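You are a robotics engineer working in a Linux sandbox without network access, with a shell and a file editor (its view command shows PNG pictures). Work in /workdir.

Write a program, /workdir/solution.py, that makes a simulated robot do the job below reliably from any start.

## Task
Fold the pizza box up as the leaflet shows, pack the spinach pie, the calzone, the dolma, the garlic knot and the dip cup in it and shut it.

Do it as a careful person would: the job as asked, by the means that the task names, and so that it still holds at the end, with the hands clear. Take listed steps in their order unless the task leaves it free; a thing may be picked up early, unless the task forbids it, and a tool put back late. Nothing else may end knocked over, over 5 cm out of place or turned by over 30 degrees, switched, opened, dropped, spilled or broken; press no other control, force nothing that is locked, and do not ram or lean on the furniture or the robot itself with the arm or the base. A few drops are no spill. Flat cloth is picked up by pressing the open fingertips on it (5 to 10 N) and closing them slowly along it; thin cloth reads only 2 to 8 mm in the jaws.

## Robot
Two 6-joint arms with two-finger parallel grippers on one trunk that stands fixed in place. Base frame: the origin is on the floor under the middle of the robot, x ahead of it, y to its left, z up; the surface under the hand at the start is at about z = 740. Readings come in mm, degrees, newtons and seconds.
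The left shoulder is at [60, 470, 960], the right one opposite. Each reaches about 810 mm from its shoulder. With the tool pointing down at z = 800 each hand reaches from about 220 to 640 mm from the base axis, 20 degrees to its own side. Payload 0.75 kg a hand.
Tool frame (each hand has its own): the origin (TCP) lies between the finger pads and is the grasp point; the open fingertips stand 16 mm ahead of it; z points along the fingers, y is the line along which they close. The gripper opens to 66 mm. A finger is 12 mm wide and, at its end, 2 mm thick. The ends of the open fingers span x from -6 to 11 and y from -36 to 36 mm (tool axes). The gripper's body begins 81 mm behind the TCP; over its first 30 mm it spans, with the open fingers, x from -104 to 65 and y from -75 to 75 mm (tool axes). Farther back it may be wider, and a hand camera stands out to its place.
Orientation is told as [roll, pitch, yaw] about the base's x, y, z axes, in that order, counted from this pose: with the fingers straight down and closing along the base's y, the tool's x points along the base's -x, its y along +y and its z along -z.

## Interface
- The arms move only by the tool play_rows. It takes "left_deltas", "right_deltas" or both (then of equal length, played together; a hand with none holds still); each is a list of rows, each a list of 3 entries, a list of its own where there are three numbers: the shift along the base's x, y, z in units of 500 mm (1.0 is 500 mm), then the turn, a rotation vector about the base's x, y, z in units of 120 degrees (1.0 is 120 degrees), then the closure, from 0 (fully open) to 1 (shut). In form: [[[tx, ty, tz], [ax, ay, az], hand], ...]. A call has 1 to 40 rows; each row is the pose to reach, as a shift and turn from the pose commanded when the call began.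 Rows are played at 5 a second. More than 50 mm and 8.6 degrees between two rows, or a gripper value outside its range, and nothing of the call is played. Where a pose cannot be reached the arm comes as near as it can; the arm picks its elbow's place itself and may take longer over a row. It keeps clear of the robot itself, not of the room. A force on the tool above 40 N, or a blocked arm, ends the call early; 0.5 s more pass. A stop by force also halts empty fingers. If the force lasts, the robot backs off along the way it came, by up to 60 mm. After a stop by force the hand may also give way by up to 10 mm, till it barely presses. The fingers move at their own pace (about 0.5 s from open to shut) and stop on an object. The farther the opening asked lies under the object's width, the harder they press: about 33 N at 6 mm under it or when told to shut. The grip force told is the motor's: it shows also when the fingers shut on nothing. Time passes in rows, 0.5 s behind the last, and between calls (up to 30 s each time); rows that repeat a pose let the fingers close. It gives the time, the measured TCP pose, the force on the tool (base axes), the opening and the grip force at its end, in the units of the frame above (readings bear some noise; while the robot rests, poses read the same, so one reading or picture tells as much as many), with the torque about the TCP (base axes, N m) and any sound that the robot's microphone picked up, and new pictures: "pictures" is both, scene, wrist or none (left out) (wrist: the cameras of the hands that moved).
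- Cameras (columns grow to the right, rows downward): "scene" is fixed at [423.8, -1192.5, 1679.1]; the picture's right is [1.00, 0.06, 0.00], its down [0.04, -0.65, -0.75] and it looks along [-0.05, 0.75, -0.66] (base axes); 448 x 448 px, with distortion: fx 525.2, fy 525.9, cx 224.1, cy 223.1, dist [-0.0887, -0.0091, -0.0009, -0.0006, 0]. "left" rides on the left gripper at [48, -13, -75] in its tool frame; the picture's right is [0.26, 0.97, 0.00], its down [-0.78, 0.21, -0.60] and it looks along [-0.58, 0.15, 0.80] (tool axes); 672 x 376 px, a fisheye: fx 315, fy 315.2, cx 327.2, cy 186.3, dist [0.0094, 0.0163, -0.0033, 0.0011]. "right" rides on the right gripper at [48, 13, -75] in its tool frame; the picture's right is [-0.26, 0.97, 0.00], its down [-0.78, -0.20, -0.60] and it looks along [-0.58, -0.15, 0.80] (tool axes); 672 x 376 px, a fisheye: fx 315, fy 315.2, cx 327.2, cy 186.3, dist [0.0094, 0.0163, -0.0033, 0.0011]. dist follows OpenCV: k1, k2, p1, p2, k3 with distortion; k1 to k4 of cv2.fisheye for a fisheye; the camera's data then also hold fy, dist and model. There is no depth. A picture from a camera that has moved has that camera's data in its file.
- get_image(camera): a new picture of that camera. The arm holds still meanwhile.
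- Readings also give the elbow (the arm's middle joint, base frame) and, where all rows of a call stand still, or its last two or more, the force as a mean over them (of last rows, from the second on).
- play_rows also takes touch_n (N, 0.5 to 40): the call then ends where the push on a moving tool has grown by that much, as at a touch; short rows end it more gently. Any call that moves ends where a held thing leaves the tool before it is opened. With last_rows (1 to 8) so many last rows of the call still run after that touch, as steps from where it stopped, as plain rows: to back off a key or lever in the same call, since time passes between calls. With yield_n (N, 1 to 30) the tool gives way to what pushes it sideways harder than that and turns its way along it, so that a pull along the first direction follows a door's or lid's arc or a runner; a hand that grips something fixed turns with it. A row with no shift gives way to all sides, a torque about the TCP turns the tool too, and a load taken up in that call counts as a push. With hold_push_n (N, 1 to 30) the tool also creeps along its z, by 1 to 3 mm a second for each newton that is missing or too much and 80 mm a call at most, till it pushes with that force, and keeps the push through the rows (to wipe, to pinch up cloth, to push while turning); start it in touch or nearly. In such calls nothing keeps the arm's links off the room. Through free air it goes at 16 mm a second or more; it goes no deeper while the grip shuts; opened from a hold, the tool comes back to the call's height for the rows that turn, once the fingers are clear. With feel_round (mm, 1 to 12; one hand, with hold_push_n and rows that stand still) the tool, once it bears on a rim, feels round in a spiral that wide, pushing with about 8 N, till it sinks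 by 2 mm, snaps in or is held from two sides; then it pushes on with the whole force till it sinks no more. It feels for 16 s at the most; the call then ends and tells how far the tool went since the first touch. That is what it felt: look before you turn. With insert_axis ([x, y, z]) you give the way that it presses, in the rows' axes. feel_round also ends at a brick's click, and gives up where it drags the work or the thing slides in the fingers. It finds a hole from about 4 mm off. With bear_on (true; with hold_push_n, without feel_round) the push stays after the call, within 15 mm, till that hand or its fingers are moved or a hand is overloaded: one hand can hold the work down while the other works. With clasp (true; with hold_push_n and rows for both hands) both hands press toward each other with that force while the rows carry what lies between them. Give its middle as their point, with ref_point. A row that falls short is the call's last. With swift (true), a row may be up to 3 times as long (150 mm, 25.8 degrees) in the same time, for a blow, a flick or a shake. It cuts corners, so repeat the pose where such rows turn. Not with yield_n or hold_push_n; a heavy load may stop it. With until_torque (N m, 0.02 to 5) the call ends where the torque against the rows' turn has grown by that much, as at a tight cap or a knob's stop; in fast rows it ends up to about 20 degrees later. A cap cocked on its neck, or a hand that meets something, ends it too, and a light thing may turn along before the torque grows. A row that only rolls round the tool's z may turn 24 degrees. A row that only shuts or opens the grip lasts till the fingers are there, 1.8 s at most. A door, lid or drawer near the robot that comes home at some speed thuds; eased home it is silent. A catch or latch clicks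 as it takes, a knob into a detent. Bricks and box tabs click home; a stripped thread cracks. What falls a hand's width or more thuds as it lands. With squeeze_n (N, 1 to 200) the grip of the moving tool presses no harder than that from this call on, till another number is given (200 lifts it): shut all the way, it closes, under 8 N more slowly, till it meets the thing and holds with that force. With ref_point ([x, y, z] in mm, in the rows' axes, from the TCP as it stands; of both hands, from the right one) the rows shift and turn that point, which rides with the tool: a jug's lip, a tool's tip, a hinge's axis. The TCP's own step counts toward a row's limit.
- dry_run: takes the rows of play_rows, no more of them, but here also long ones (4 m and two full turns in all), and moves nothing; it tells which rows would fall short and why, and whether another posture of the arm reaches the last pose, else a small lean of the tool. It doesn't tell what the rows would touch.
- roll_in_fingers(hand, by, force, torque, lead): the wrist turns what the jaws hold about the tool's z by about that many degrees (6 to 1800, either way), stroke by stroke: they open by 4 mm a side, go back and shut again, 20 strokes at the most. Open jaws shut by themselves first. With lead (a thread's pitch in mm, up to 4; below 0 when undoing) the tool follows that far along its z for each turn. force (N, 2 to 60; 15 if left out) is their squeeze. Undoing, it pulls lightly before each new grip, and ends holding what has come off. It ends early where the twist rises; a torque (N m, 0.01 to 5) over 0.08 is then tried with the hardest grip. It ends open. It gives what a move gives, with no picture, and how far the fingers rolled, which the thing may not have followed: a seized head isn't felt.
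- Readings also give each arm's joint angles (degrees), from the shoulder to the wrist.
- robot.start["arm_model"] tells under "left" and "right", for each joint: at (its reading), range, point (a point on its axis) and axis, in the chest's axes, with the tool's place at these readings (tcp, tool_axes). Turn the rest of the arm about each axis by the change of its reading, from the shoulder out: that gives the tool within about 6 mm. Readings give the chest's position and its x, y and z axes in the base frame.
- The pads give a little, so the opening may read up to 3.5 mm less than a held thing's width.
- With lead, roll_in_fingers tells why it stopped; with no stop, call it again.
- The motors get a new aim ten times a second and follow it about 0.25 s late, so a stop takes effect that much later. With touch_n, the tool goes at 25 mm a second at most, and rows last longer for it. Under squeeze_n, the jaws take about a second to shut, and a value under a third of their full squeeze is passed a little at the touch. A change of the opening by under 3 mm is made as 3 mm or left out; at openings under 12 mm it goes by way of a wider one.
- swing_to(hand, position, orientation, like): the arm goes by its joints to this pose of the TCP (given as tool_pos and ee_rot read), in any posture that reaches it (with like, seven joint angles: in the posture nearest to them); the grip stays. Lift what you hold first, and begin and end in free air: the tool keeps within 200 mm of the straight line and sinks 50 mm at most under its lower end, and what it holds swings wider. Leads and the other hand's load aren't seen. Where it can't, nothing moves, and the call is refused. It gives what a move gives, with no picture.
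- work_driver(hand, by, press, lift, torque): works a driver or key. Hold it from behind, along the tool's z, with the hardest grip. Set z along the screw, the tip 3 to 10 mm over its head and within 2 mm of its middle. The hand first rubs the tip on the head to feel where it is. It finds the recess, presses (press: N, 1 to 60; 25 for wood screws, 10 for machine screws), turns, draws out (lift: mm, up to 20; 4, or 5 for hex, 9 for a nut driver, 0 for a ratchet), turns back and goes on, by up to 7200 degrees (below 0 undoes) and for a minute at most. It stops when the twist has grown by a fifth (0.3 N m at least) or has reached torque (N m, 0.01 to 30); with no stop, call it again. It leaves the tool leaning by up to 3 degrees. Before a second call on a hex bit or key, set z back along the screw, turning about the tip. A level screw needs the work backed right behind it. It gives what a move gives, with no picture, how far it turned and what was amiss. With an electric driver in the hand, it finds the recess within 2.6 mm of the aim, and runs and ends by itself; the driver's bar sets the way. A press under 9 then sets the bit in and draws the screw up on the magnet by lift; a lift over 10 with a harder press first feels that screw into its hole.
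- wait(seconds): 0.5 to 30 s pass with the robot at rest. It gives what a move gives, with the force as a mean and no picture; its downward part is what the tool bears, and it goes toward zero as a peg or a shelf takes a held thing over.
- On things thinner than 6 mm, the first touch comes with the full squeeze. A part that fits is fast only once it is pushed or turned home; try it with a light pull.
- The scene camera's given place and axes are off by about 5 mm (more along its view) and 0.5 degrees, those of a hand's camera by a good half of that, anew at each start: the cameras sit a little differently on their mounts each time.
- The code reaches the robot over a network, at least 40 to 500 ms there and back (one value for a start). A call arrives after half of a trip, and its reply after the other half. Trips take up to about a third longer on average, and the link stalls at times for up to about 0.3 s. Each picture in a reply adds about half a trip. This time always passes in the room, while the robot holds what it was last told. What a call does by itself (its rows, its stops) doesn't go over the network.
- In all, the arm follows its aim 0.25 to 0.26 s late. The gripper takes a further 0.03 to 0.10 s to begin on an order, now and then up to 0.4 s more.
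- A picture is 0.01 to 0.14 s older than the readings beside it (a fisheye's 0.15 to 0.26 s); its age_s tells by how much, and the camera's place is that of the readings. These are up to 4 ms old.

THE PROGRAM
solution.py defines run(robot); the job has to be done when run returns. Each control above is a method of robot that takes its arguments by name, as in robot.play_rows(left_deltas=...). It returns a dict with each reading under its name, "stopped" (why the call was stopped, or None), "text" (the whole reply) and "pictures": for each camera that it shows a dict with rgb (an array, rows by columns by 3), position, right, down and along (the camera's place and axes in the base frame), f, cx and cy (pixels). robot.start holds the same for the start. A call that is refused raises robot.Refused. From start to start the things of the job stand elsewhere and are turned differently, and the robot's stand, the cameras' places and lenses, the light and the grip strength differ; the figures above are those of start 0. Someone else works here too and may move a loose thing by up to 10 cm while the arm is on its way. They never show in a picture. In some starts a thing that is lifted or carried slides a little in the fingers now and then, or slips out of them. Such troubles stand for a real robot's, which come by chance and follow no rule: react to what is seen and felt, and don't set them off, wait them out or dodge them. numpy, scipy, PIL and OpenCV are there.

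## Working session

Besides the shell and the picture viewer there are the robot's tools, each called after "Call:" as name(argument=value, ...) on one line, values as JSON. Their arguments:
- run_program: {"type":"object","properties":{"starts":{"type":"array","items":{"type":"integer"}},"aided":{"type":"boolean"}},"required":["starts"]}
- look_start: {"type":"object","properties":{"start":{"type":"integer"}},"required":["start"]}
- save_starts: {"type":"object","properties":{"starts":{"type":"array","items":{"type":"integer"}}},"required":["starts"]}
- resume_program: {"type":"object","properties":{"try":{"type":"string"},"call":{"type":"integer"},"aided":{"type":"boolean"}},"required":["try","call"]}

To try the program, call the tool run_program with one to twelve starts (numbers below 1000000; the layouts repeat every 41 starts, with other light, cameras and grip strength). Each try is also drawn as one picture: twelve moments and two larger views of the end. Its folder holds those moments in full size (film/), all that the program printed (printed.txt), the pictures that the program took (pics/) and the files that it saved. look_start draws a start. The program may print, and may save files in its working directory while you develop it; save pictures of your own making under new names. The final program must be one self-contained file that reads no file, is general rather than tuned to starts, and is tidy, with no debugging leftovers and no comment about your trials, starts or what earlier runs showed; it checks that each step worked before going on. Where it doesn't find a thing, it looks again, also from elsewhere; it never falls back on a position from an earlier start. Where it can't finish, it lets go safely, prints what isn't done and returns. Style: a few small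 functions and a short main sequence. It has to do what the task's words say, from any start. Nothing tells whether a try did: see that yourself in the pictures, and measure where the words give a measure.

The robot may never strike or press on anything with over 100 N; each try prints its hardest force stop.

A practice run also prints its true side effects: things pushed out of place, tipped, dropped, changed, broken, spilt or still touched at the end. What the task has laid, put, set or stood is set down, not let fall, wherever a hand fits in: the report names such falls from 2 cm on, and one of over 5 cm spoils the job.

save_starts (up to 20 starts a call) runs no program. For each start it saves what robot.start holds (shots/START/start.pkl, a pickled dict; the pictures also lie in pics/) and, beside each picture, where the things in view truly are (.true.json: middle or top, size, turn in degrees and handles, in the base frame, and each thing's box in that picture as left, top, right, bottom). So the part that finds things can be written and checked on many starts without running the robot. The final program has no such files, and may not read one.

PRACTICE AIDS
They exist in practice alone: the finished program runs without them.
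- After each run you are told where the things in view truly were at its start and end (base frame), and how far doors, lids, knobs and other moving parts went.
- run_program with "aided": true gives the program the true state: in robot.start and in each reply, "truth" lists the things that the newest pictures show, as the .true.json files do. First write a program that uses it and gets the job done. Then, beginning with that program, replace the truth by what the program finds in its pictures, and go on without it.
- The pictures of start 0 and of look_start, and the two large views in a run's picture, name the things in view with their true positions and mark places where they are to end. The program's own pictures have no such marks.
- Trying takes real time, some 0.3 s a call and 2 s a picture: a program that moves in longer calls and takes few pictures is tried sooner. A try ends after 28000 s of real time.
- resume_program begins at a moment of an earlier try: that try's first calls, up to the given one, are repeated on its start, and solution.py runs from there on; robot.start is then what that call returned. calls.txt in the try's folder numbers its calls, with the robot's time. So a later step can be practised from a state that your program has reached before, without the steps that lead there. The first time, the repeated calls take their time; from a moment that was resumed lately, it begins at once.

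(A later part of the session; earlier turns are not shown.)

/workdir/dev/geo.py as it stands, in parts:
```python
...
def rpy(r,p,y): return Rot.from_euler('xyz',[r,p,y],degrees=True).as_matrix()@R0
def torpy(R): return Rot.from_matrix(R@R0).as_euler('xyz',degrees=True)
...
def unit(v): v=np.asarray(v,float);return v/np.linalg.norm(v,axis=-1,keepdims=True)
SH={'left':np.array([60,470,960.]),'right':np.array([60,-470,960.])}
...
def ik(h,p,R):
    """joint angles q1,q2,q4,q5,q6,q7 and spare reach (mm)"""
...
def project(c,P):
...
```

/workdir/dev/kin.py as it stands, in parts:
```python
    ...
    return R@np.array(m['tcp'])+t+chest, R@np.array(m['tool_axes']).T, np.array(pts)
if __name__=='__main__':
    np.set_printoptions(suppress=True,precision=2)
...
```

View /workdir/dev/v.png

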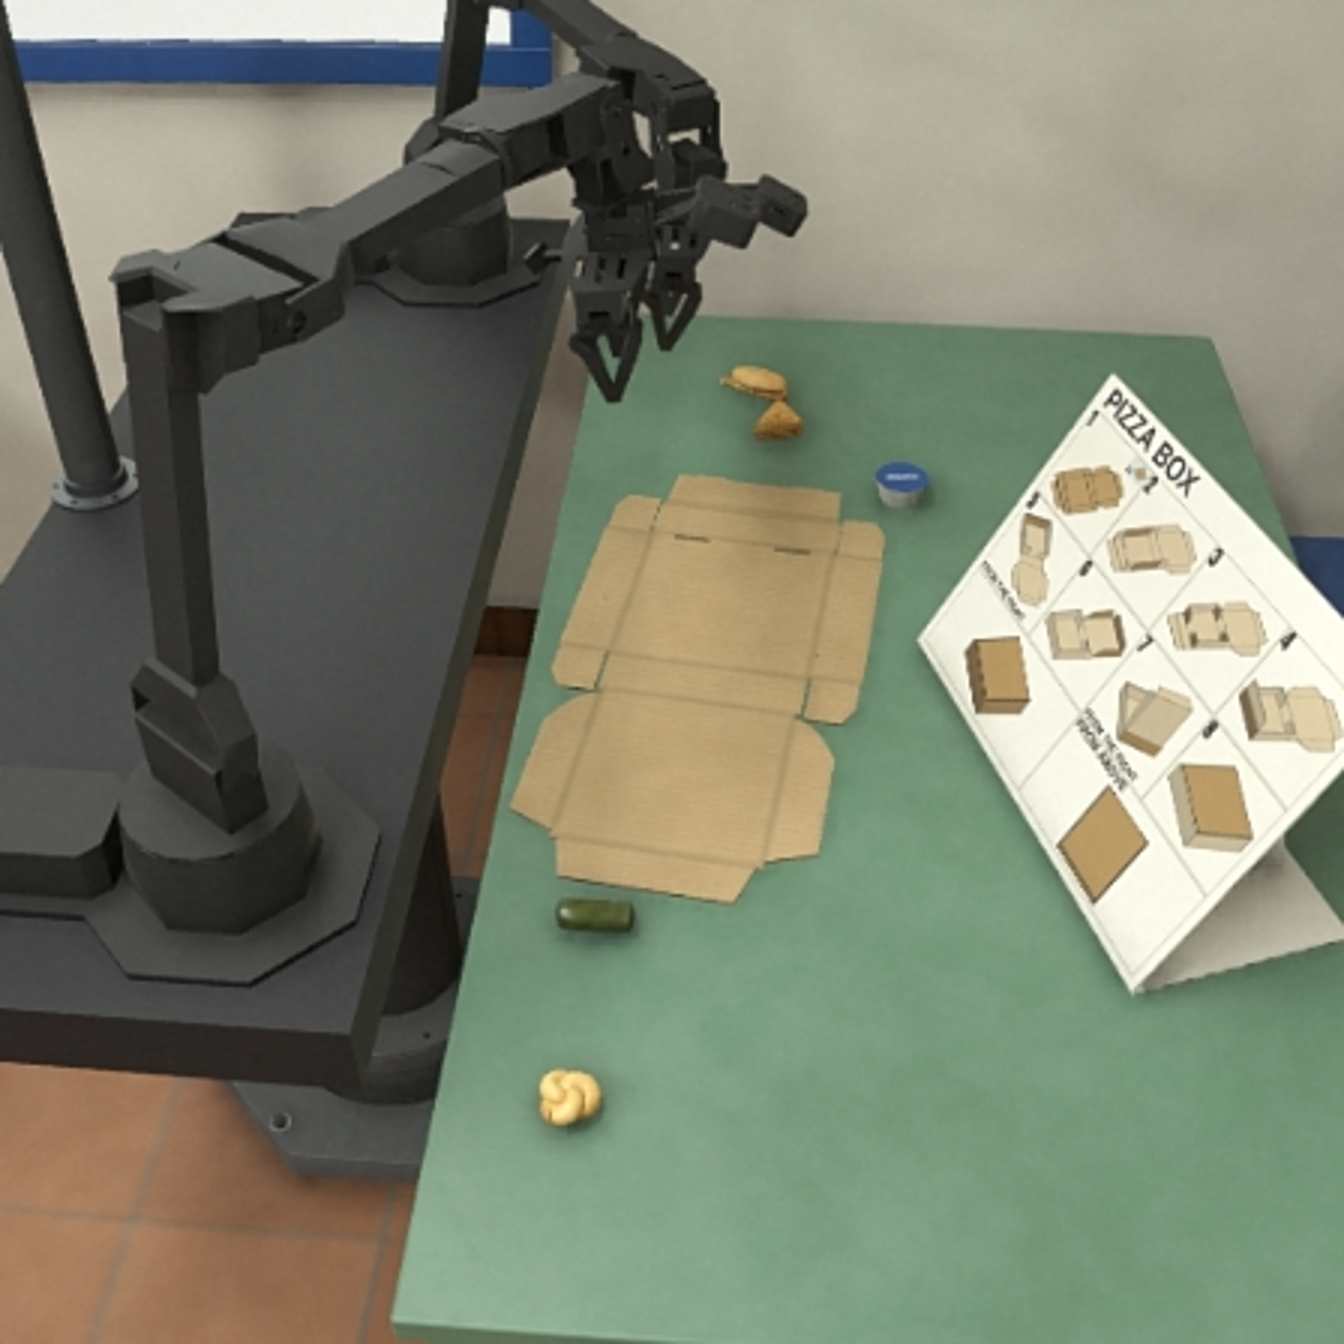

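```bash
cd /workdir; cat dev/geo.py > solution.py; cat >> solution.py <<'E'
class Bot:
    def __init__(s,robot):
        s.r=robot; s.last=robot.start; s.cmd={}; s.g={}
        for h in('left','right'):
            s.cmd[h]=s.pose(h); s.g[h]=0
    def pose(s,h): return np.array(s.last[h+'_tool_pos']),rpy(*s.last[h+'_ee_rot'])
    def go(s,h,p,R,g=None,step=30,turn=6,hold=0,**kw):
        p0,Ra=s.cmd[h]; p=np.array(p,float)
        rv=Rot.from_matrix(R@Ra.T).as_rotvec(degrees=True)
        n=int(max(1,np.ceil(np.linalg.norm(p-p0)/step),np.ceil(np.linalg.norm(rv)/turn)))
        if g is not None: s.g[h]=g
        rows=[[((p-p0)*min(i,n)/n/500).tolist(),(rv*min(i,n)/n/120).tolist(),s.g[h]] for i in range(1,n+1+hold)]
        s.last=s.r.play_rows(**{h+'_deltas':rows},**kw)
        s.cmd[h]=(p,R)
        q,Q=s.pose(h)
        print(h,'cmd',p.round(1),torpy(R).round(1),'got',q,torpy(Q).round(1),'F',s.last[h+'_wrist_force'],s.last['stopped'],ik(h,p,R))
        return s.last
CAM={'left':(np.array([48,-13,-75.]),np.array([[0.26,0.97,0],[-0.78,0.21,-0.60],[-0.58,0.15,0.80]]).T),
     'right':(np.array([48,13,-75.]),np.array([[-0.26,0.97,0],[-0.78,-0.20,-0.60],[-0.58,-0.15,0.80]]).T)}
def run(robot):
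    b=Bot(robot)
    O=np.array([579,-54,741.]);u=unit([141,-402,0]);v=unit([140,35,264]);n=unit(np.cross(u,v))
    if n[2]<0:n=-n
    b.go('left',[300,400,1000],rpy(0,0,0))
    R=rpy(0,-30,-10)
    for a,c in [(52,225),(157,225),(262,225),(367,225),(367,135),(262,135),(157,135),(52,135),(100,50),(300,50)]:
        T=O+a*u+c*v
        d=R@CAM['right'][1]@unit([0,-0.15,1])
        p=T-d*185-R@CAM['right'][0]
        if ik('right',p,R)[1]<5: print('far',a,c,ik('right',p,R)); p=p-unit(p-SH['right'])*(10-ik('right',p,R)[1])
        b.go('right',p,R,hold=2,pictures='wrist')
    r=b.go('right',[400,-300,950],rpy(0,0,0),hold=2,pictures='wrist')
    for g in (0.25,.5,.75,1):
        r=b.go('right',[400,-300,950],rpy(0,0,0),g=g,hold=4,pictures='wrist'); print(r['right_width'])
E
```

```text
(no output)
```

Call:
run_program(starts=[0])

```text
start 0: the program ran to its end; ended at 37 s after 16 calls; force stops 0; side effects: none; picture: runs/005_start0/film.png
truly, at the start (base frame, mm): pizza box middle [398.0, -18.0, 741.0], turned 173.0 degrees; spinach pie middle [447.0, 289.0, 751.0], turned -113.0 degrees; pizza box inside top [398.0, -20.0, 743.0], turned 173.0 degrees; calzone middle [420.0, 380.0, 751.0], turned -29.0 degrees; dolma middle [316.0, -420.0, 750.0], turned 179.0 degrees; garlic knot middle [314.0, -585.0, 751.0], turned -111.0 degrees; dip cup middle [571.0, 173.0, 752.0], turned -172.0 degrees; pizza box right front ear middle [299.0, 118.0, 741.0], turned to -0.0 degrees (shut 90.0, open 0.0); pizza box front wall middle [414.0, 102.0, 741.0], turned to -0.0 degrees (shut 90.0, open 0.0); pizza box wall top middle [417.0, 130.0, 741.0], turned to -0.0 degrees (shut 90.0, open 0.0); pizza box inner wall middle [421.0, 157.0, 741.0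], turned to 0.0 degrees (shut 90.0, open 0.0); pizza box right side middle [283.0, -3.0, 741.0], turned to 0.0 degrees (shut 90.0, open 0.0); pizza box left front ear middle [529.0, 88.0, 741.0], turned to -0.0 degrees (shut 90.0, open 0.0); pizza box left side middle [513.0, -33.0, 741.0], turned to 0.0 degrees (shut 90.0, open 0.0); pizza box right back ear middle [267.0, -123.0, 741.0], turned to 0.0 degrees (shut 90.0, open 0.0); pizza box back wall middle [382.0, -138.0, 741.0], turned to -0.0 degrees (shut 90.0, open 0.0)
truly, at the end (base frame, mm): pizza box middle [398.0, -18.0, 741.0], turned 173.0 degrees; spinach pie middle [447.0, 289.0, 751.0], turned -113.0 degrees; pizza box inside top [398.0, -20.0, 743.0], turned 173.0 degrees; calzone middle [420.0, 380.0, 751.0], turned -29.0 degrees; dolma middle [316.0, -420.0, 750.0], turned 179.0 degrees; garlic knot middle [314.0, -585.0, 751.0], turned -111.0 degrees; dip cup middle [571.0, 173.0, 752.0], turned -172.0 degrees; pizza box lid middle [367.0, -253.0, 741.0], turned to 0.0 degrees (shut 90.0, open 0.0); pizza box left lid wing middle [472.0, -270.0, 741.0], turned to 0.0 degrees (shut 90.0, open 0.0); pizza box lid flap middle [353.0, -364.0, 741.0], turned to 0.0 degrees (shut 90.0, open 0.0); pizza box right lid wing middle [262.0, -243.0, 741.0], turned to 0.0 degrees (shut 90.0, open 0.0); pizza box back wall middle [382.0, -138.0, 741.0], turned to -0.0 degrees (shut 90.0, open 0.0); pizza box left back ear middle [497.0, -153.0, 741.0], turned to 0.0 degrees (shut 90.0, open 0.0); pizza box right back ear middle [267.0, -123.0, 741.0], turned to 0.0 degrees (shut 90.0, open 0.0); pizza box left side middle [513.0, -33.0, 741.0], turned to 0.0 degrees (shut 90.0, open 0.0); leaflet middle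 [739.0, -232.0, 873.0], turned -70.0 degrees
truly, parts that move: pizza box right front ear turns from 90 (shut) to 0 (open) degrees: -0 at the start, -0 to -0 on the way, -0 at the end; pizza box front wall turns from 90 (shut) to 0 (open) degrees: -0 at the start, -0 to -0 on the way, -0 at the end; pizza box wall top turns from 90 (shut) to 0 (open) degrees: -0 at the start, -0 to -0 on the way, -0 at the end; pizza box inner wall turns from 90 (shut) to 0 (open) degrees: 0 at the start, 0 to 0 on the way, 0 at the end; pizza box right side turns from 90 (shut) to 0 (open) degrees: 0 at the start, 0 to 0 on the way, 0 at the end; pizza box left front ear turns from 90 (shut) to 0 (open) degrees: -0 at the start, -0 to -0 on the way, -0 at the end; pizza box left side turns from 90 (shut) to 0 (open) degrees: 0 at the start, 0 to 0 on the way, 0 at the end; pizza box right back ear turns from 90 (shut) to 0 (open) degrees: 0 at the start, 0 to 0 on the way, 0 at the end
.6  -9.8] F [0.0, -0.7, -0.7] None (array([ 13.43,  48.84,  30.63, -12.  ,  72.98,  24.13]), np.float64(8.67036218641033))
right cmd [ 690.3 -362.6  917.2] [ -0. -30. -10.] got [ 682.9 -363.5  898.8] [ -0.3 -27.8  -9.3] F [-2.3, -0.6, -0.8] None (array([ 13.19,  43.59,  55.26, -14.08,  54.03,  28.74]), np.float64(44.19088037400809))
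right cmd [ 655.5 -263.6  917.2] [ -0. -30. -10.] got [ 650.1 -260.   903.8] [ -0.2 -29.   -9.1] F [-4.3, -1.3, -1.5] None (array([ 24.23,  43.29,  55.81, -19.6 ,  56.96,  41.5 ]), np.float64(45.29516246591197))
right cmd [ 620.8 -164.5  917.2] [ -0. -30. -10.] got [ 615.7 -161.7  913.1] [  0.1 -29.7  -9.2] F [-10.0, -6.3, -0.5] None (array([ 34.92,  48.78,  45.58, -22.88,  65.24,  50.84]), np.float64(27.029875359417474))
far 52 135 (array([ 44.61,  66.56,  11.22, -24.18,  84.28,  53.2 ]), np.float64(-8.880816441550337))
right cmd [571.1 -76.9 918.4] [ -0. -30. -10.] got [565.7 -76.5 915.5] [ -0.1 -29.7  -9.1] F [-8.2, -9.1, -0.5] None (array([ 44.84,  56.22,  31.12, -24.95,  75.68,  57.44]), np.float64(9.110786077823605))
right cmd [ 562.4 -120.6  842.6] [ -0. -30. -10.] got [ 556.5 -124.8  826.6] [ -1.3 -29.   -8.8] F [7.8, 6.7, -2.5] None (array([ 42.23,  48.1 ,  61.49, -28.99,  54.63,  65.96]), np.float64(57.35939300360849))
right cmd [ 628.6 -309.3  842.6] [ -0. -30. -10.] got [ 626.2 -312.1  825.8] [ -0.5 -28.7  -9.7] F [8.1, 2.6, -2.9] None (array([ 20.74,  39.45,  78.  , -24.13,  38.68,  46.52]), np.float64(99.98662175237831))
right cmd [ 400. -300.  950.] [0. 0. 0.] got [ 401.3 -300.6  946.5] [ 0.2  0.6 -0.4] F [5.0, 2.7, -0.5] None (array([ 26.57,   7.35, 102.17,   0.  ,  70.48,  26.57]), np.float64(181.00696069634404))
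right cmd [ 400. -300.  950.] [0. 0. 0.] got [ 400.6 -300.6  946.8] [ 0.2  0.6 -0.3] F [5.5, 1.8, 0.4] None (array([ 26.57,   7.35, 102.17,   0.  ,  70.48,  26.57]), np.float64(181.00696069634404))
49.9
right cmd [ 400. -300.  950.] [0. 0. 0.] got [ 400.2 -300.8  946.6] [ 0.2  0.6 -0.2] F [4.6, 2.4, 0.5] None (array([ 26.57,   7.35, 102.17,   0.  ,  70.48,  26.57]), np.float64(181.00696069634404))
32.9
right cmd [ 400. -300.  950.] [0. 0. 0.] got [ 399.8 -300.9  946.8] [ 0.2  0.6 -0.2] F [4.2, 2.8, -1.3] None (array([ 26.57,   7.35, 102.17,   0.  ,  70.48,  26.57]), np.float64(181.00696069634404))
17.0
right cmd [ 400. -300.  950.] [0. 0. 0.] got [ 399.3 -300.   946.8] [ 0.2  0.6 -0.2] F [3.8, 1.0, -1.2] None (array([ 26.57,   7.35, 102.17,   0.  ,  70.48,  26.57]), np.float64(181.00696069634404))
0.0
```

```bash
cd /workdir; python3 -c "
from PIL import Image
ims=[Image.open(f'runs/005_start0/pics/{i:03d}_right.png').rotate(180) for i in (2,3,4,5,6,7,8,9)]
W=Image.new('RGB',(672*2,376*4))
for i,m in enumerate(ims): W.paste(m,(672*(i%2),376*(i//2)))
W.save('dev/v.png')"
```

```text
Traceback (most recent call last):
  File "<string>", line 3, in <module>
    ims=[Image.open(f'runs/005_start0/pics/{i:03d}_right.png').rotate(180) for i in (2,3,4,5,6,7,8,9)]
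         ~~~~~~~~~~^^^^^^^^^^^^^^^^^^^^^^^^^^^^^^^^^^^^^^^^^^^
FileNotFoundError: [Errno 2] No such file or directory: 'runs/005_start0/pics/003_right.png'
```

View /workdir/dev/v.png

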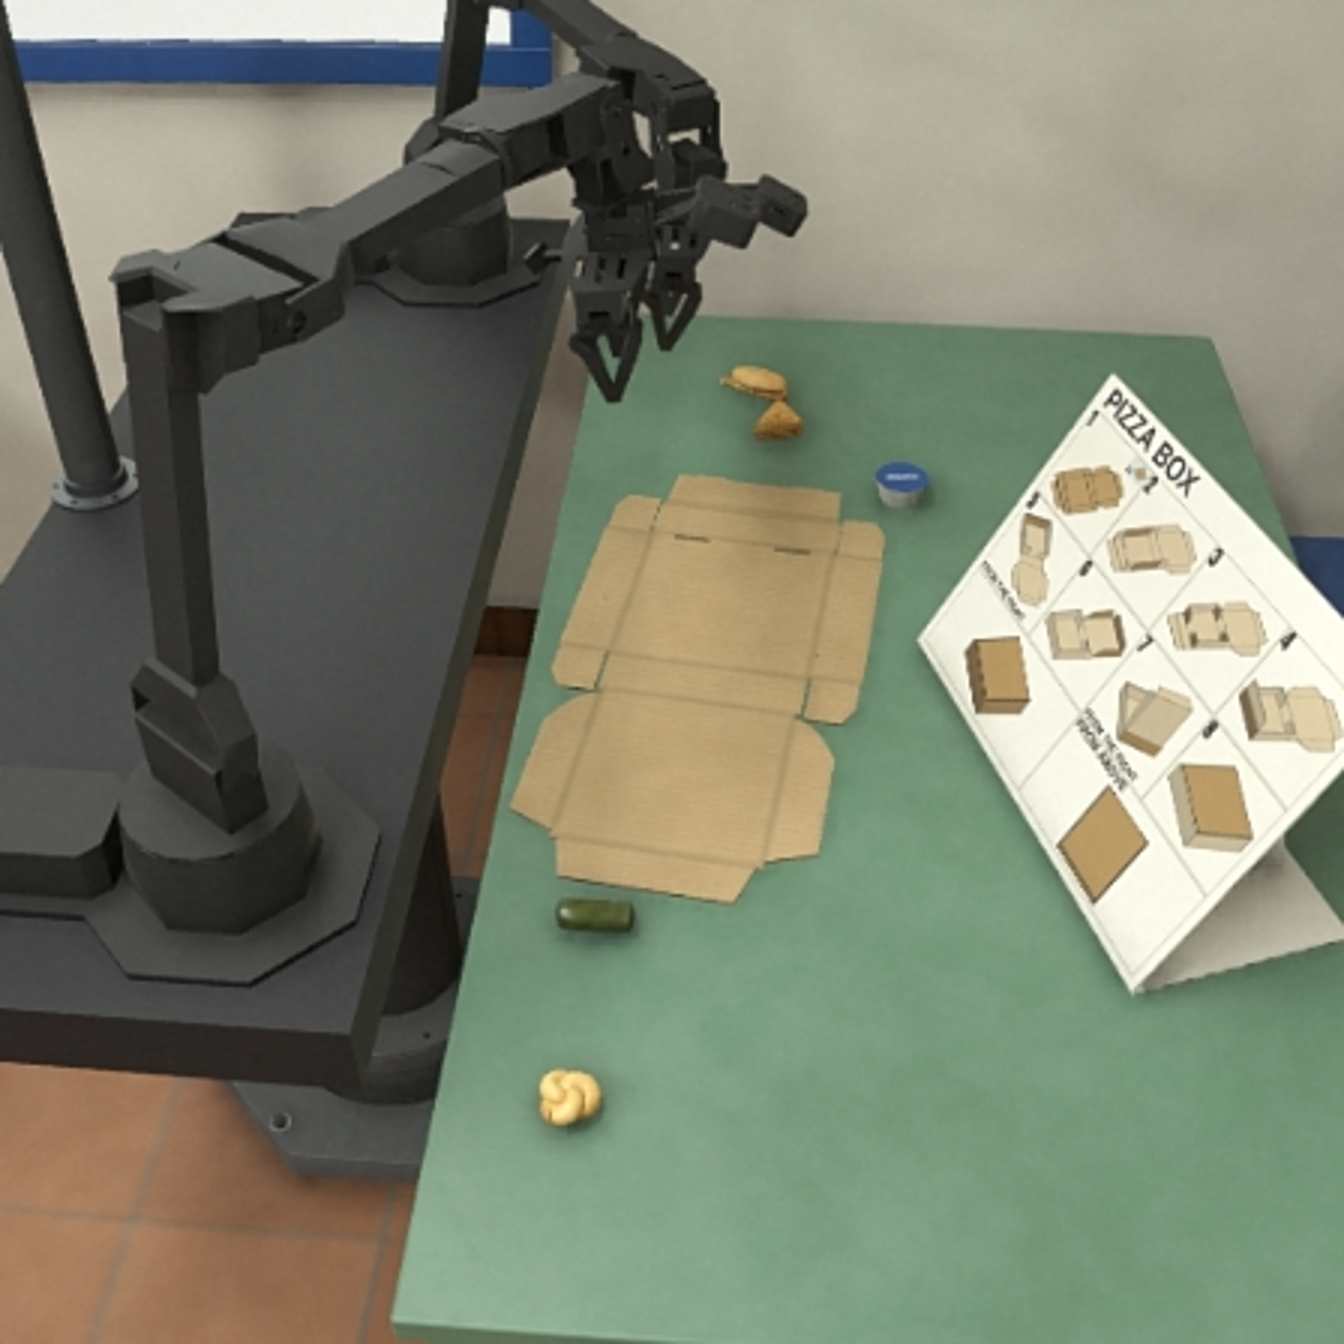

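```bash
cd /workdir; ls runs/005_start0/pics/*.png | xargs -n1 basename | tr '\n' ' '; cat > dev/mont.py <<'E'
import sys,glob
from PIL import Image,ImageDraw
# usage: mont.py cols scale files...
cols=int(sys.argv[1]);sc=float(sys.argv[2]);fs=sys.argv[3:]
ims=[]
for f in fs:
    m=Image.open(f).convert('RGB')
    if m.size==(672,376): m=m.rotate(180)
    m=m.resize((int(m.width*sc),int(m.height*sc)),Image.BICUBIC)
    ImageDraw.Draw(m).text((3,3),f.split('/')[-1][:-4],fill=(255,255,0))
    ims.append(m)
w=max(m.width for m in ims);h=max(m.height for m in ims)
W=Image.new('RGB',(w*cols,h*((len(ims)+cols-1)//cols)))
for i,m in enumerate(ims): W.paste(m,(w*(i%cols),h*(i//cols)))
W.save('/workdir/dev/v.png')
E
python3 dev/mont.py 2 1 $(ls runs/005_start0/pics/*right.png | sed -n 2,9p)
```

```text
000_left.png 000_right.png 000_scene.png 002_right.png 004_right.png 005_right.png 006_right.png 008_right.png 009_right.png 010_right.png 012_right.png 013_right.png 014_right.png 016_right.png 017_right.png 019_right.png 020_right.png 021_right.png 
```

View /workdir/dev/v.png

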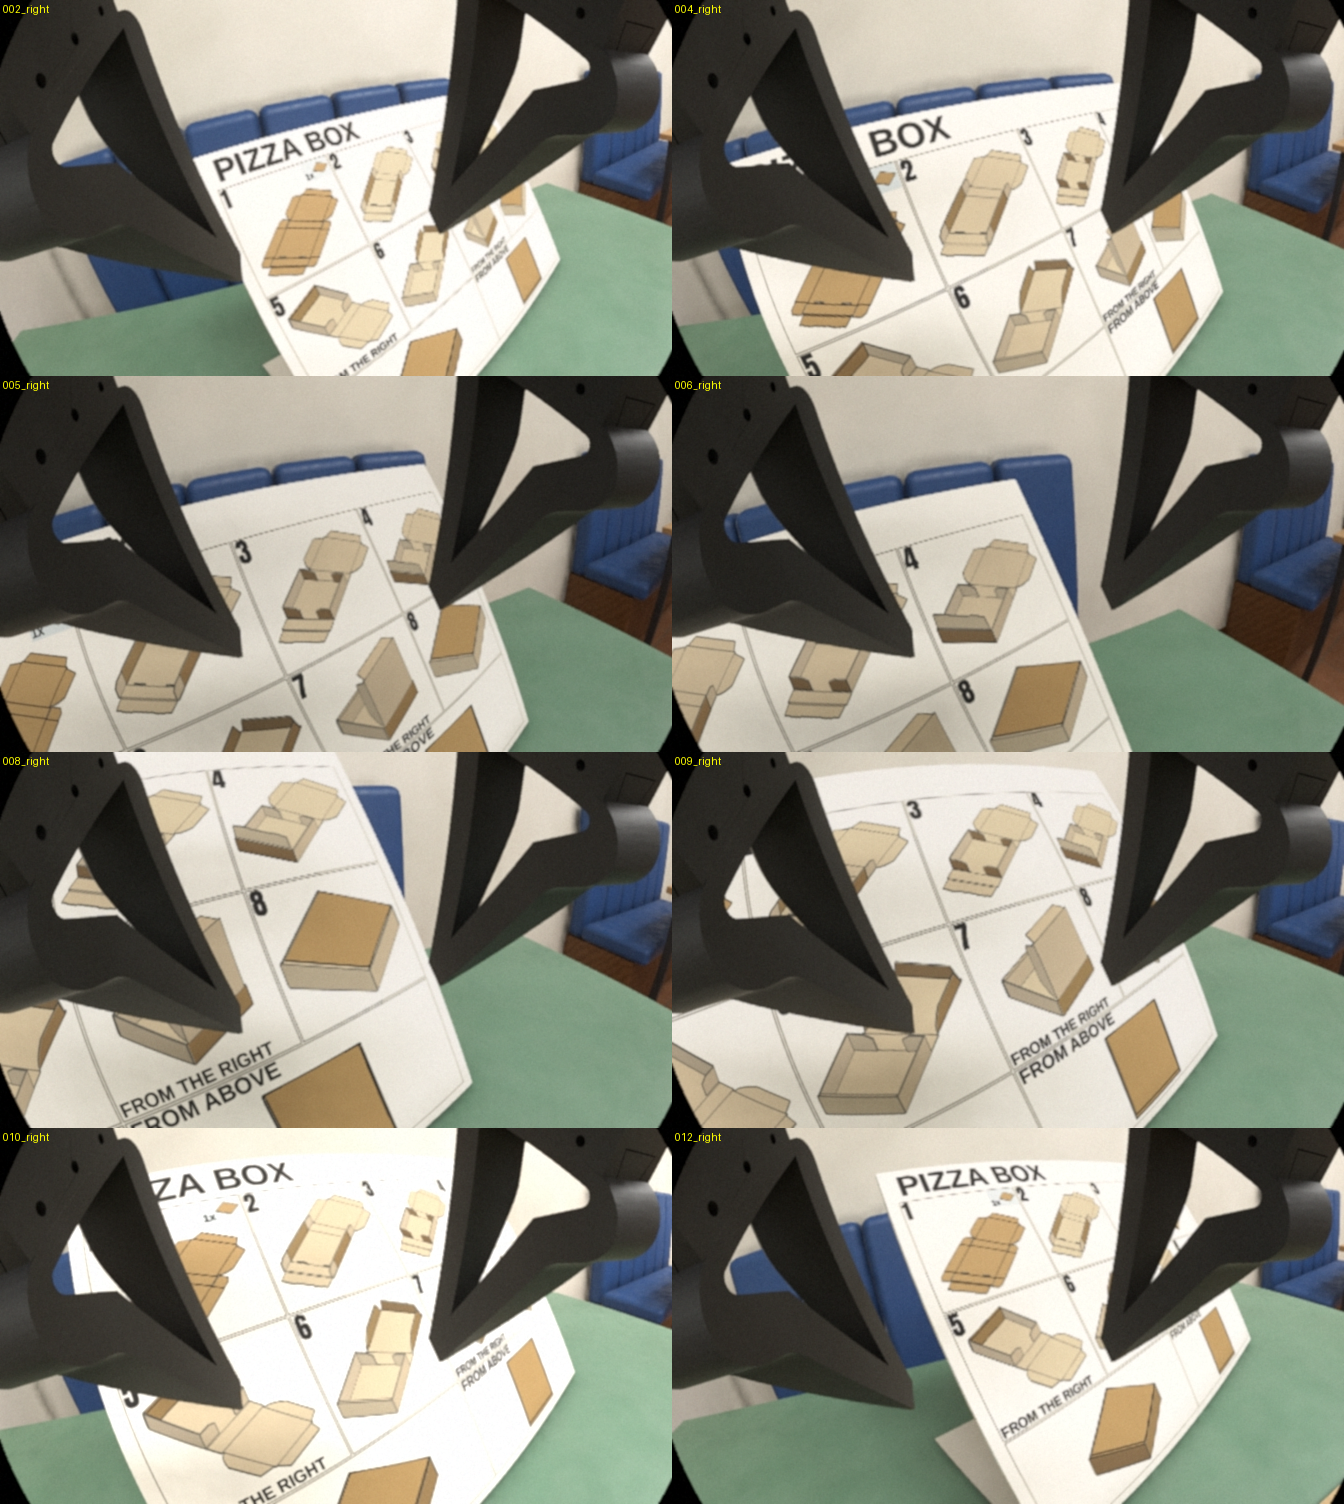

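```bash
cd /workdir; python3 -c "
from PIL import Image
def c(i,box,s=4):
    m=Image.open(f'runs/005_start0/pics/{i:03d}_right.png').rotate(180).crop(box);return m.resize((m.width*s,m.height*s),Image.BICUBIC)
W=Image.new('RGB',(1560,1120))
W.paste(c(10,(325,160,435,300)),(0,0));W.paste(c(9,(315,140,435,280)),(450,0));W.paste(c(8,(270,120,410,260)),(950,0))
W.paste(c(12,(285,165,425,275)),(0,560));W.paste(c(5,(270,145,380,280)),(570,560));W.paste(c(12,(400,240,520,360)),(1030,560))
W.save('dev/v.png')"
```

```text
(no output)
```

View /workdir/dev/v.png

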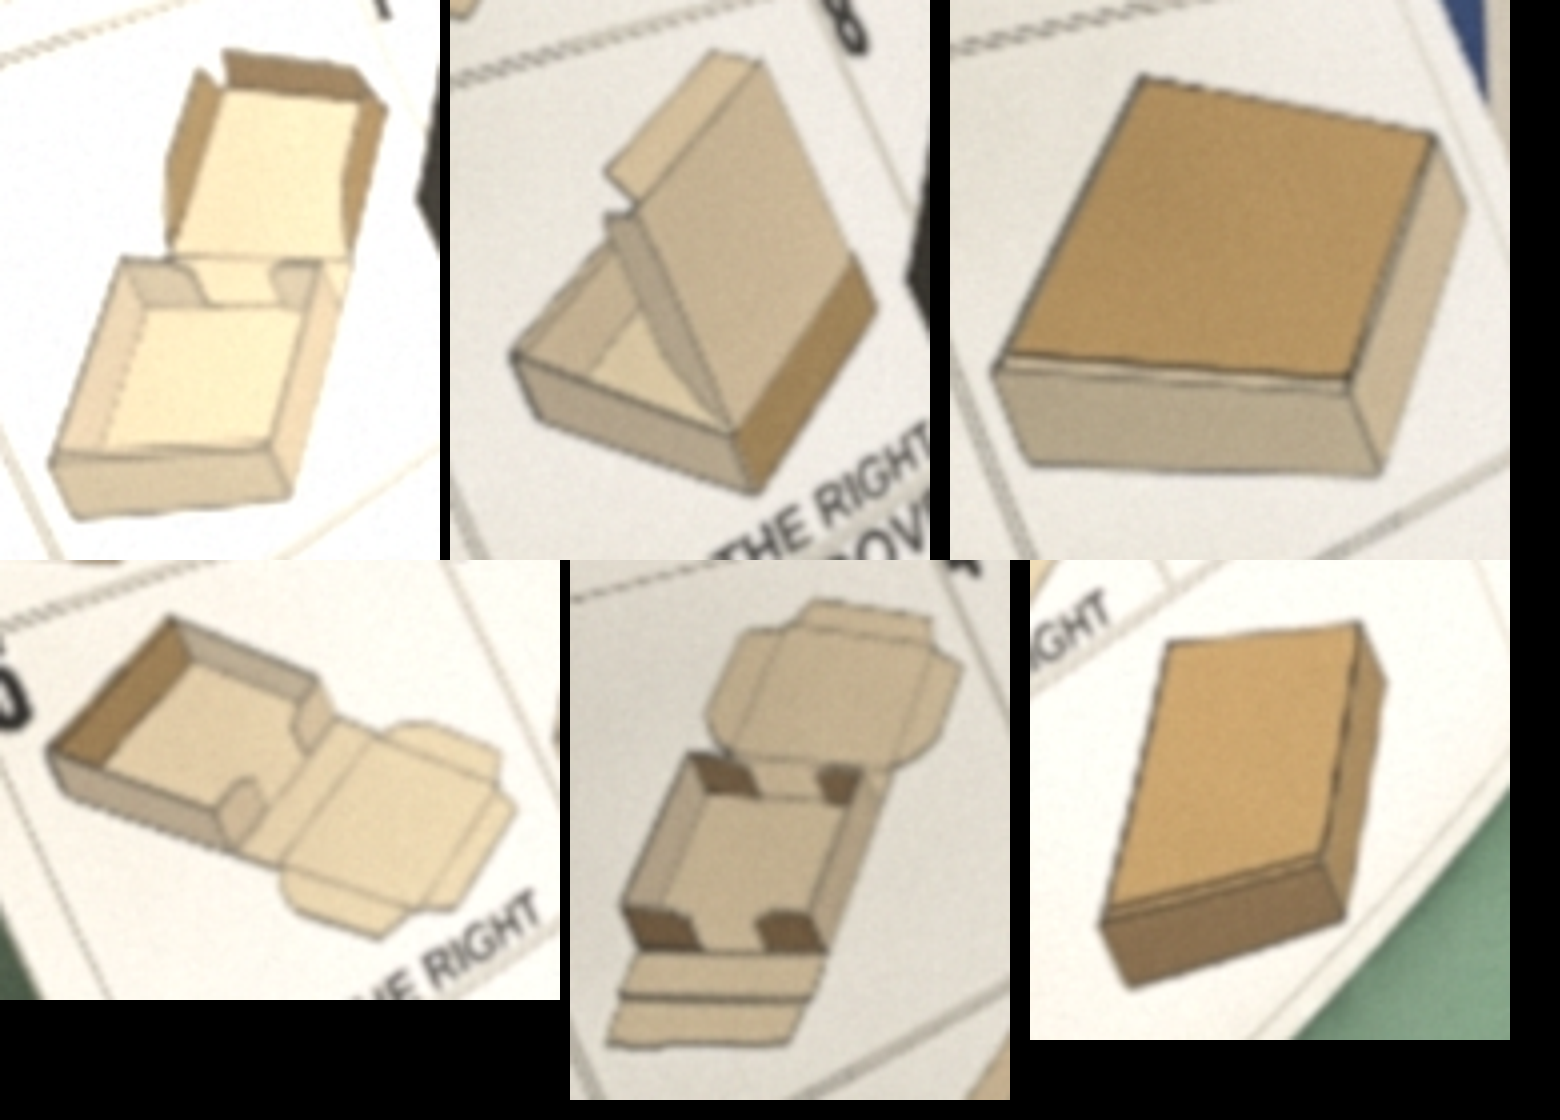

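```bash
cd /workdir/dev; cat > maps.py <<'E'
from geo import *
def truth(s):
    T={}
    for c in ['scene','left','right']:
        for t in json.load(open(f'../shots/{s}/pics/000_{c}.true.json'))['things']: T.setdefault(t['name'],t)
    return T
if __name__=='__main__':
  S=4.;xs=np.arange(900,50,-S);ys=np.arange(700,-700,-S)
  G=np.stack(np.broadcast_arrays(xs[:,None],ys[None,:],741.),-1)
  ims=[]
  for s in range(40):
    d=pickle.load(open(f'../shots/{s}/start.pkl','rb'));c=d['pictures']['scene']
    uv=project(c,G).astype(np.float32)
    im=cv2.remap(c['rgb'],uv[...,0],uv[...,1],cv2.INTER_LINEAR)
    px=lambda p:(int((700-p[1])/S),int((900-p[0])/S))
    for x in (200,400,600): cv2.line(im,px((x,700)),px((x,-700)),(255,0,0),1)
    cv2.line(im,px((900,0)),px((0,0)),(255,0,0),1)
    for n,t in truth(s).items():
        if n in('pizza box','spinach pie','calzone','dolma','garlic knot','dip cup'): cv2.circle(im,px(t['centre']),2,(255,0,255),-1)
    cv2.putText(im,str(s),(3,15),0,.5,(255,255,0),2)
    ims.append(im)
  for k in range(2):
    cv2.imwrite(f'maps{k}.png',np.vstack([np.hstack(ims[k*20+i*4:k*20+i*4+4]) for i in range(5)])[...,::-1])
E
python3 maps.py
```

```text
(no output)
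```

View /workdir/dev/maps0.png

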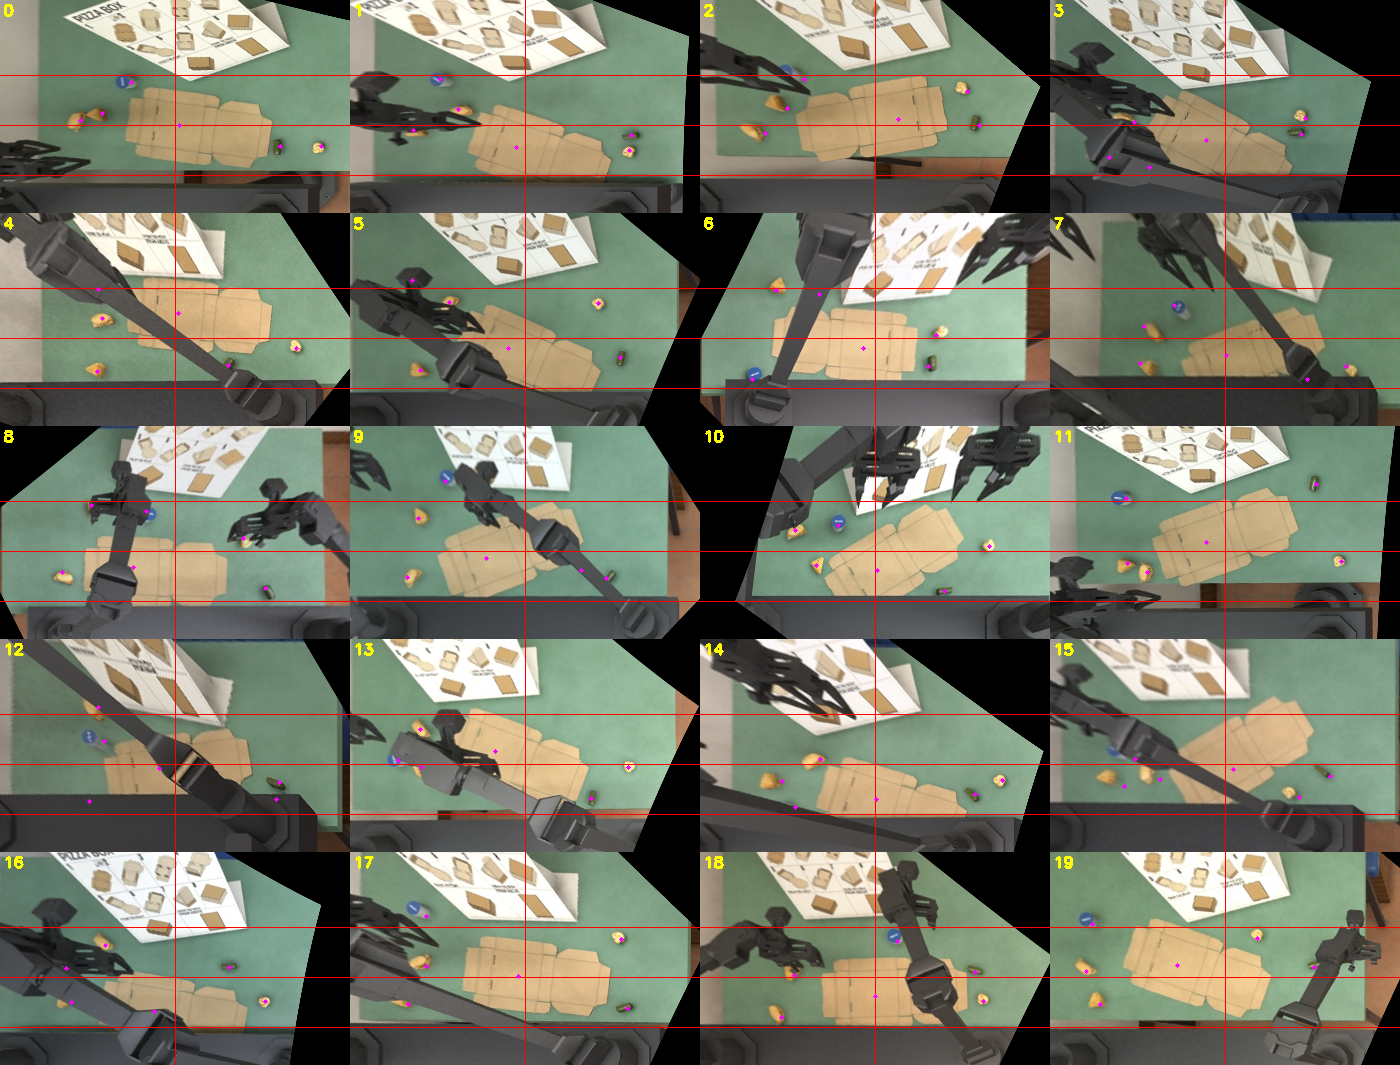

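View /workdir/dev/maps1.png

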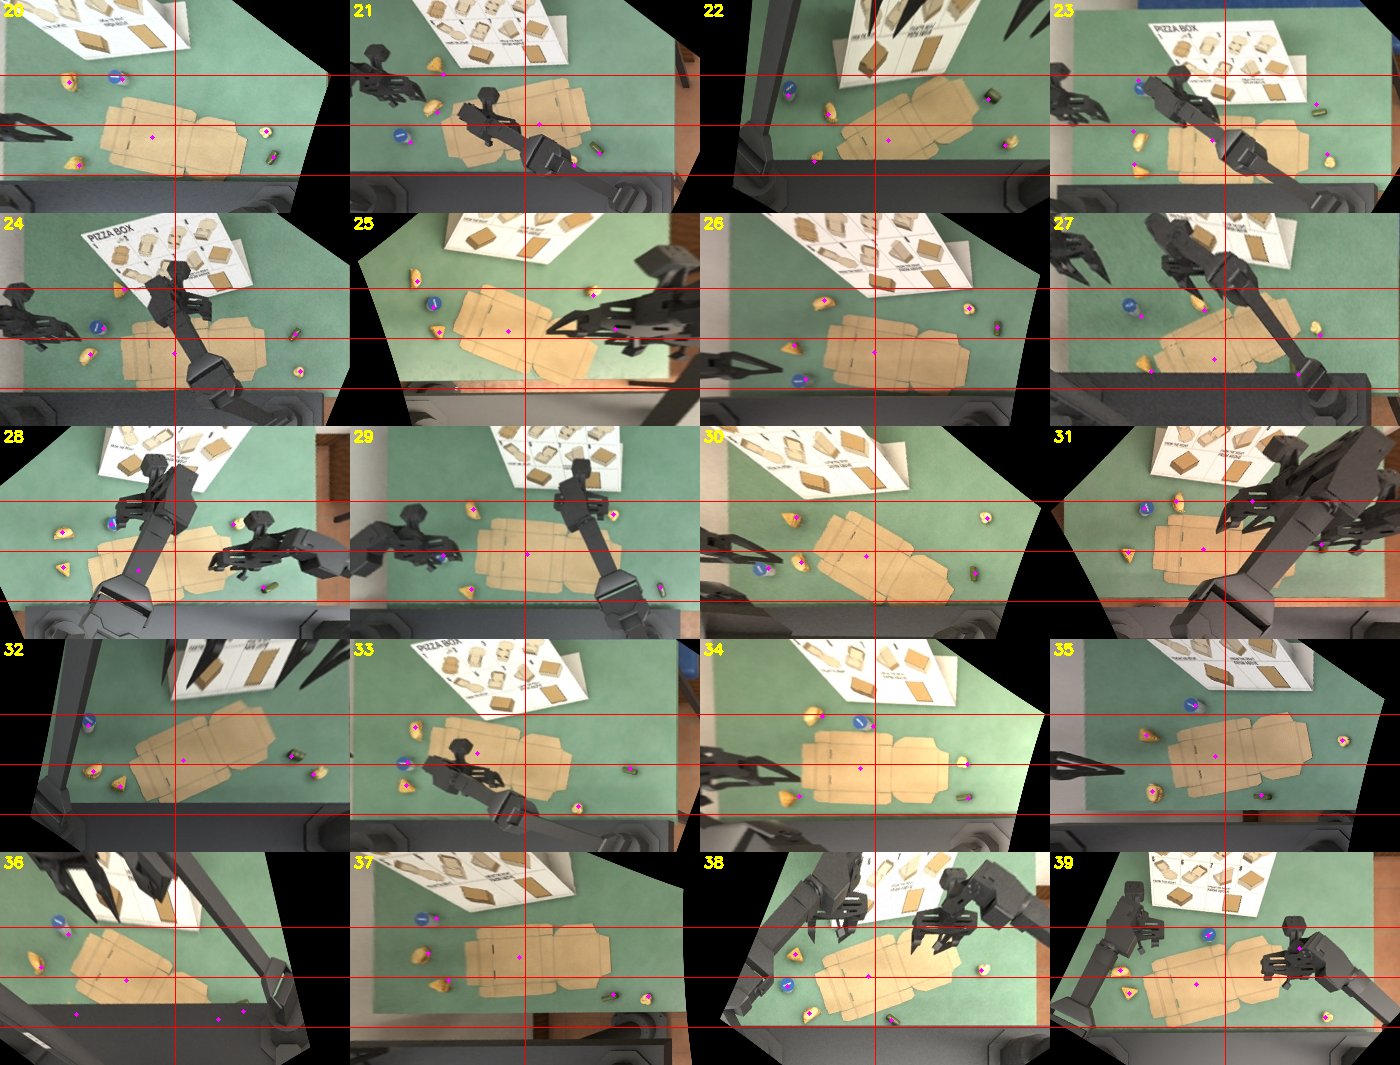

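```bash
cd /workdir; cat > dev/bot.py <<'E'
CAM={'left':(np.array([48,-13,-75.]),np.array([[0.26,0.97,0],[-0.78,0.21,-0.60],[-0.58,0.15,0.80]]).T),
     'right':(np.array([48,13,-75.]),np.array([[-0.26,0.97,0],[-0.78,-0.20,-0.60],[-0.58,-0.15,0.80]]).T)}
LOG=[]
def aim(z,x):
    z=unit(z);x=np.asarray(x,float);x=unit(x-z*(x@z));return np.array([x,np.cross(z,x),z]).T
class Bot:
    def __init__(s,robot):
        s.r=robot; s.last=robot.start; s.cmd={}; s.g={}
        for h in('left','right'):
            s.cmd[h]=s.pose(h); s.g[h]=float(np.clip(1-s.last[h+'_width']/66,0,1))
        s.quiet=False
    def pose(s,h): return np.array(s.last[h+'_tool_pos']),rpy(*s.last[h+'_ee_rot'])
    def play(s,**kw):
        s.last=s.r.play_rows(**kw); LOG.append(dict(s.last,cmd=dict(s.cmd))); return s.last
    def path(s,h,ways,step=30,turn=6,hold=0,**kw):
        p0,Ra=s.cmd[h];a,A=p0,Ra;poses=[]
        for w in ways:
            p=np.array(w[0],float);R=w[1];g=w[2] if len(w)>2 and w[2] is not None else s.g[h];g0=s.g[h];s.g[h]=g
            rv=Rot.from_matrix(R@A.T).as_rotvec(degrees=True)
            n=int(max(1,np.ceil(np.linalg.norm(p-a)/step),np.ceil(np.linalg.norm(rv)/turn)))
            poses+=[(a+(p-a)*i/n,Rot.from_rotvec(rv*i/n,degrees=True).as_matrix()@A,g) for i in range(1,n+1)]
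            a,A=p,R
        poses+=[poses[-1]]*hold
        worst=min(ik(h,p,R)[1] for p,R,g in poses)
        if worst<3: print('OUT OF REACH',worst)
        while poses:
            part,poses=poses[:40],poses[40:]
            p0,Ra=s.cmd[h]
            rows=[[((p-p0)/500).tolist(),(Rot.from_matrix(R@Ra.T).as_rotvec(degrees=True)/120).tolist(),g] for p,R,g in part]
            s.cmd[h]=part[-1][:2]
            k=dict(kw)
            if poses:k.pop('pictures',None)
            s.play(**{h+'_deltas':rows},**k)
            if s.last['stopped']:
                s.cmd[h]=s.pose(h);break
        q,Q=s.pose(h)
        if not s.quiet: print(len(LOG),h[0],'cmd',p.round(1),'err',(q-p).round(1),Rot.from_matrix(Q@R.T).as_rotvec(degrees=True).round(1),'F',s.last[h+'_wrist_force'],'w',s.last[h+'_width'],s.last['stopped'] or '')
        return s.last
    def go(s,h,p,R=None,g=None,**kw): return s.path(h,[(p,s.cmd[h][1] if R is None else R,g)],**kw)
    def save(s): pickle.dump(LOG,open('log.pkl','wb'))
E
cat dev/geo.py dev/bot.py > solution.py; cat >> solution.py <<'E'
def run(robot):
    b=Bot(robot);b.quiet=True
    b.go('right',[330,-450,1000],rpy(0,0,0))
    def tool(az,tilt,yaw):
        a=np.radians(az);ax=np.array([np.sin(a),-np.cos(a),0])
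        return Rot.from_rotvec(ax*tilt,degrees=True).as_matrix()@rpy(0,0,yaw)
    for p,o in [([330,150,900],(0,0,-50)),([330,100,860],(0,0,-90)),([400,100,860],(-60,20,-140)),([450,60,880],(-50,35,-200)),([400,60,900],(-90,35,-200)),([350,60,820],(-50,20,-200)),([480,60,820],(-50,30,-200)),
         ([400,150,820],(-50,10,-120)),([400,0,820],(-50,30,-90)),([300,60,800],(-50,10,-30)),([300,60,800],(-50,10,30)),([330,120,860],(0,0,0))]:
        b.go('left',p,tool(*o),hold=3,pictures='wrist')
    b.go('left',[330,350,1000],rpy(0,0,0))
    for p,o in [([330,-200,900],(0,0,50)),([330,-300,860],(0,0,90)),([400,-250,860],(60,20,140)),([430,-200,880],(50,35,200)),([380,-200,900],(90,35,200)),([330,-250,820],(50,20,200)),([450,-250,820],(50,30,200)),
         ([400,-350,820],(50,10,120)),([400,-150,820],(50,30,90)),([300,-160,800],(50,10,30)),([300,-250,800],(50,10,-30)),([330,-250,860],(0,0,0))]:
        b.go('right',p,tool(*o),hold=3,pictures='wrist')
    # look at the left gripper
    b.go('right',[350,-130,950],aim([0,.75,-.66],[0,-.66,-.75]),hold=2)
    for yaw,g in [(0,0),(-90,0),(-90,1),(-45,1),(0,1),(-180,1)]:
        b.go('left',[350,50,900],rpy(0,0,yaw),g=g,hold=3)
        b.go('right',b.cmd['right'][0],pictures='wrist')
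    b.save()
E
```

```text
(no output)
```

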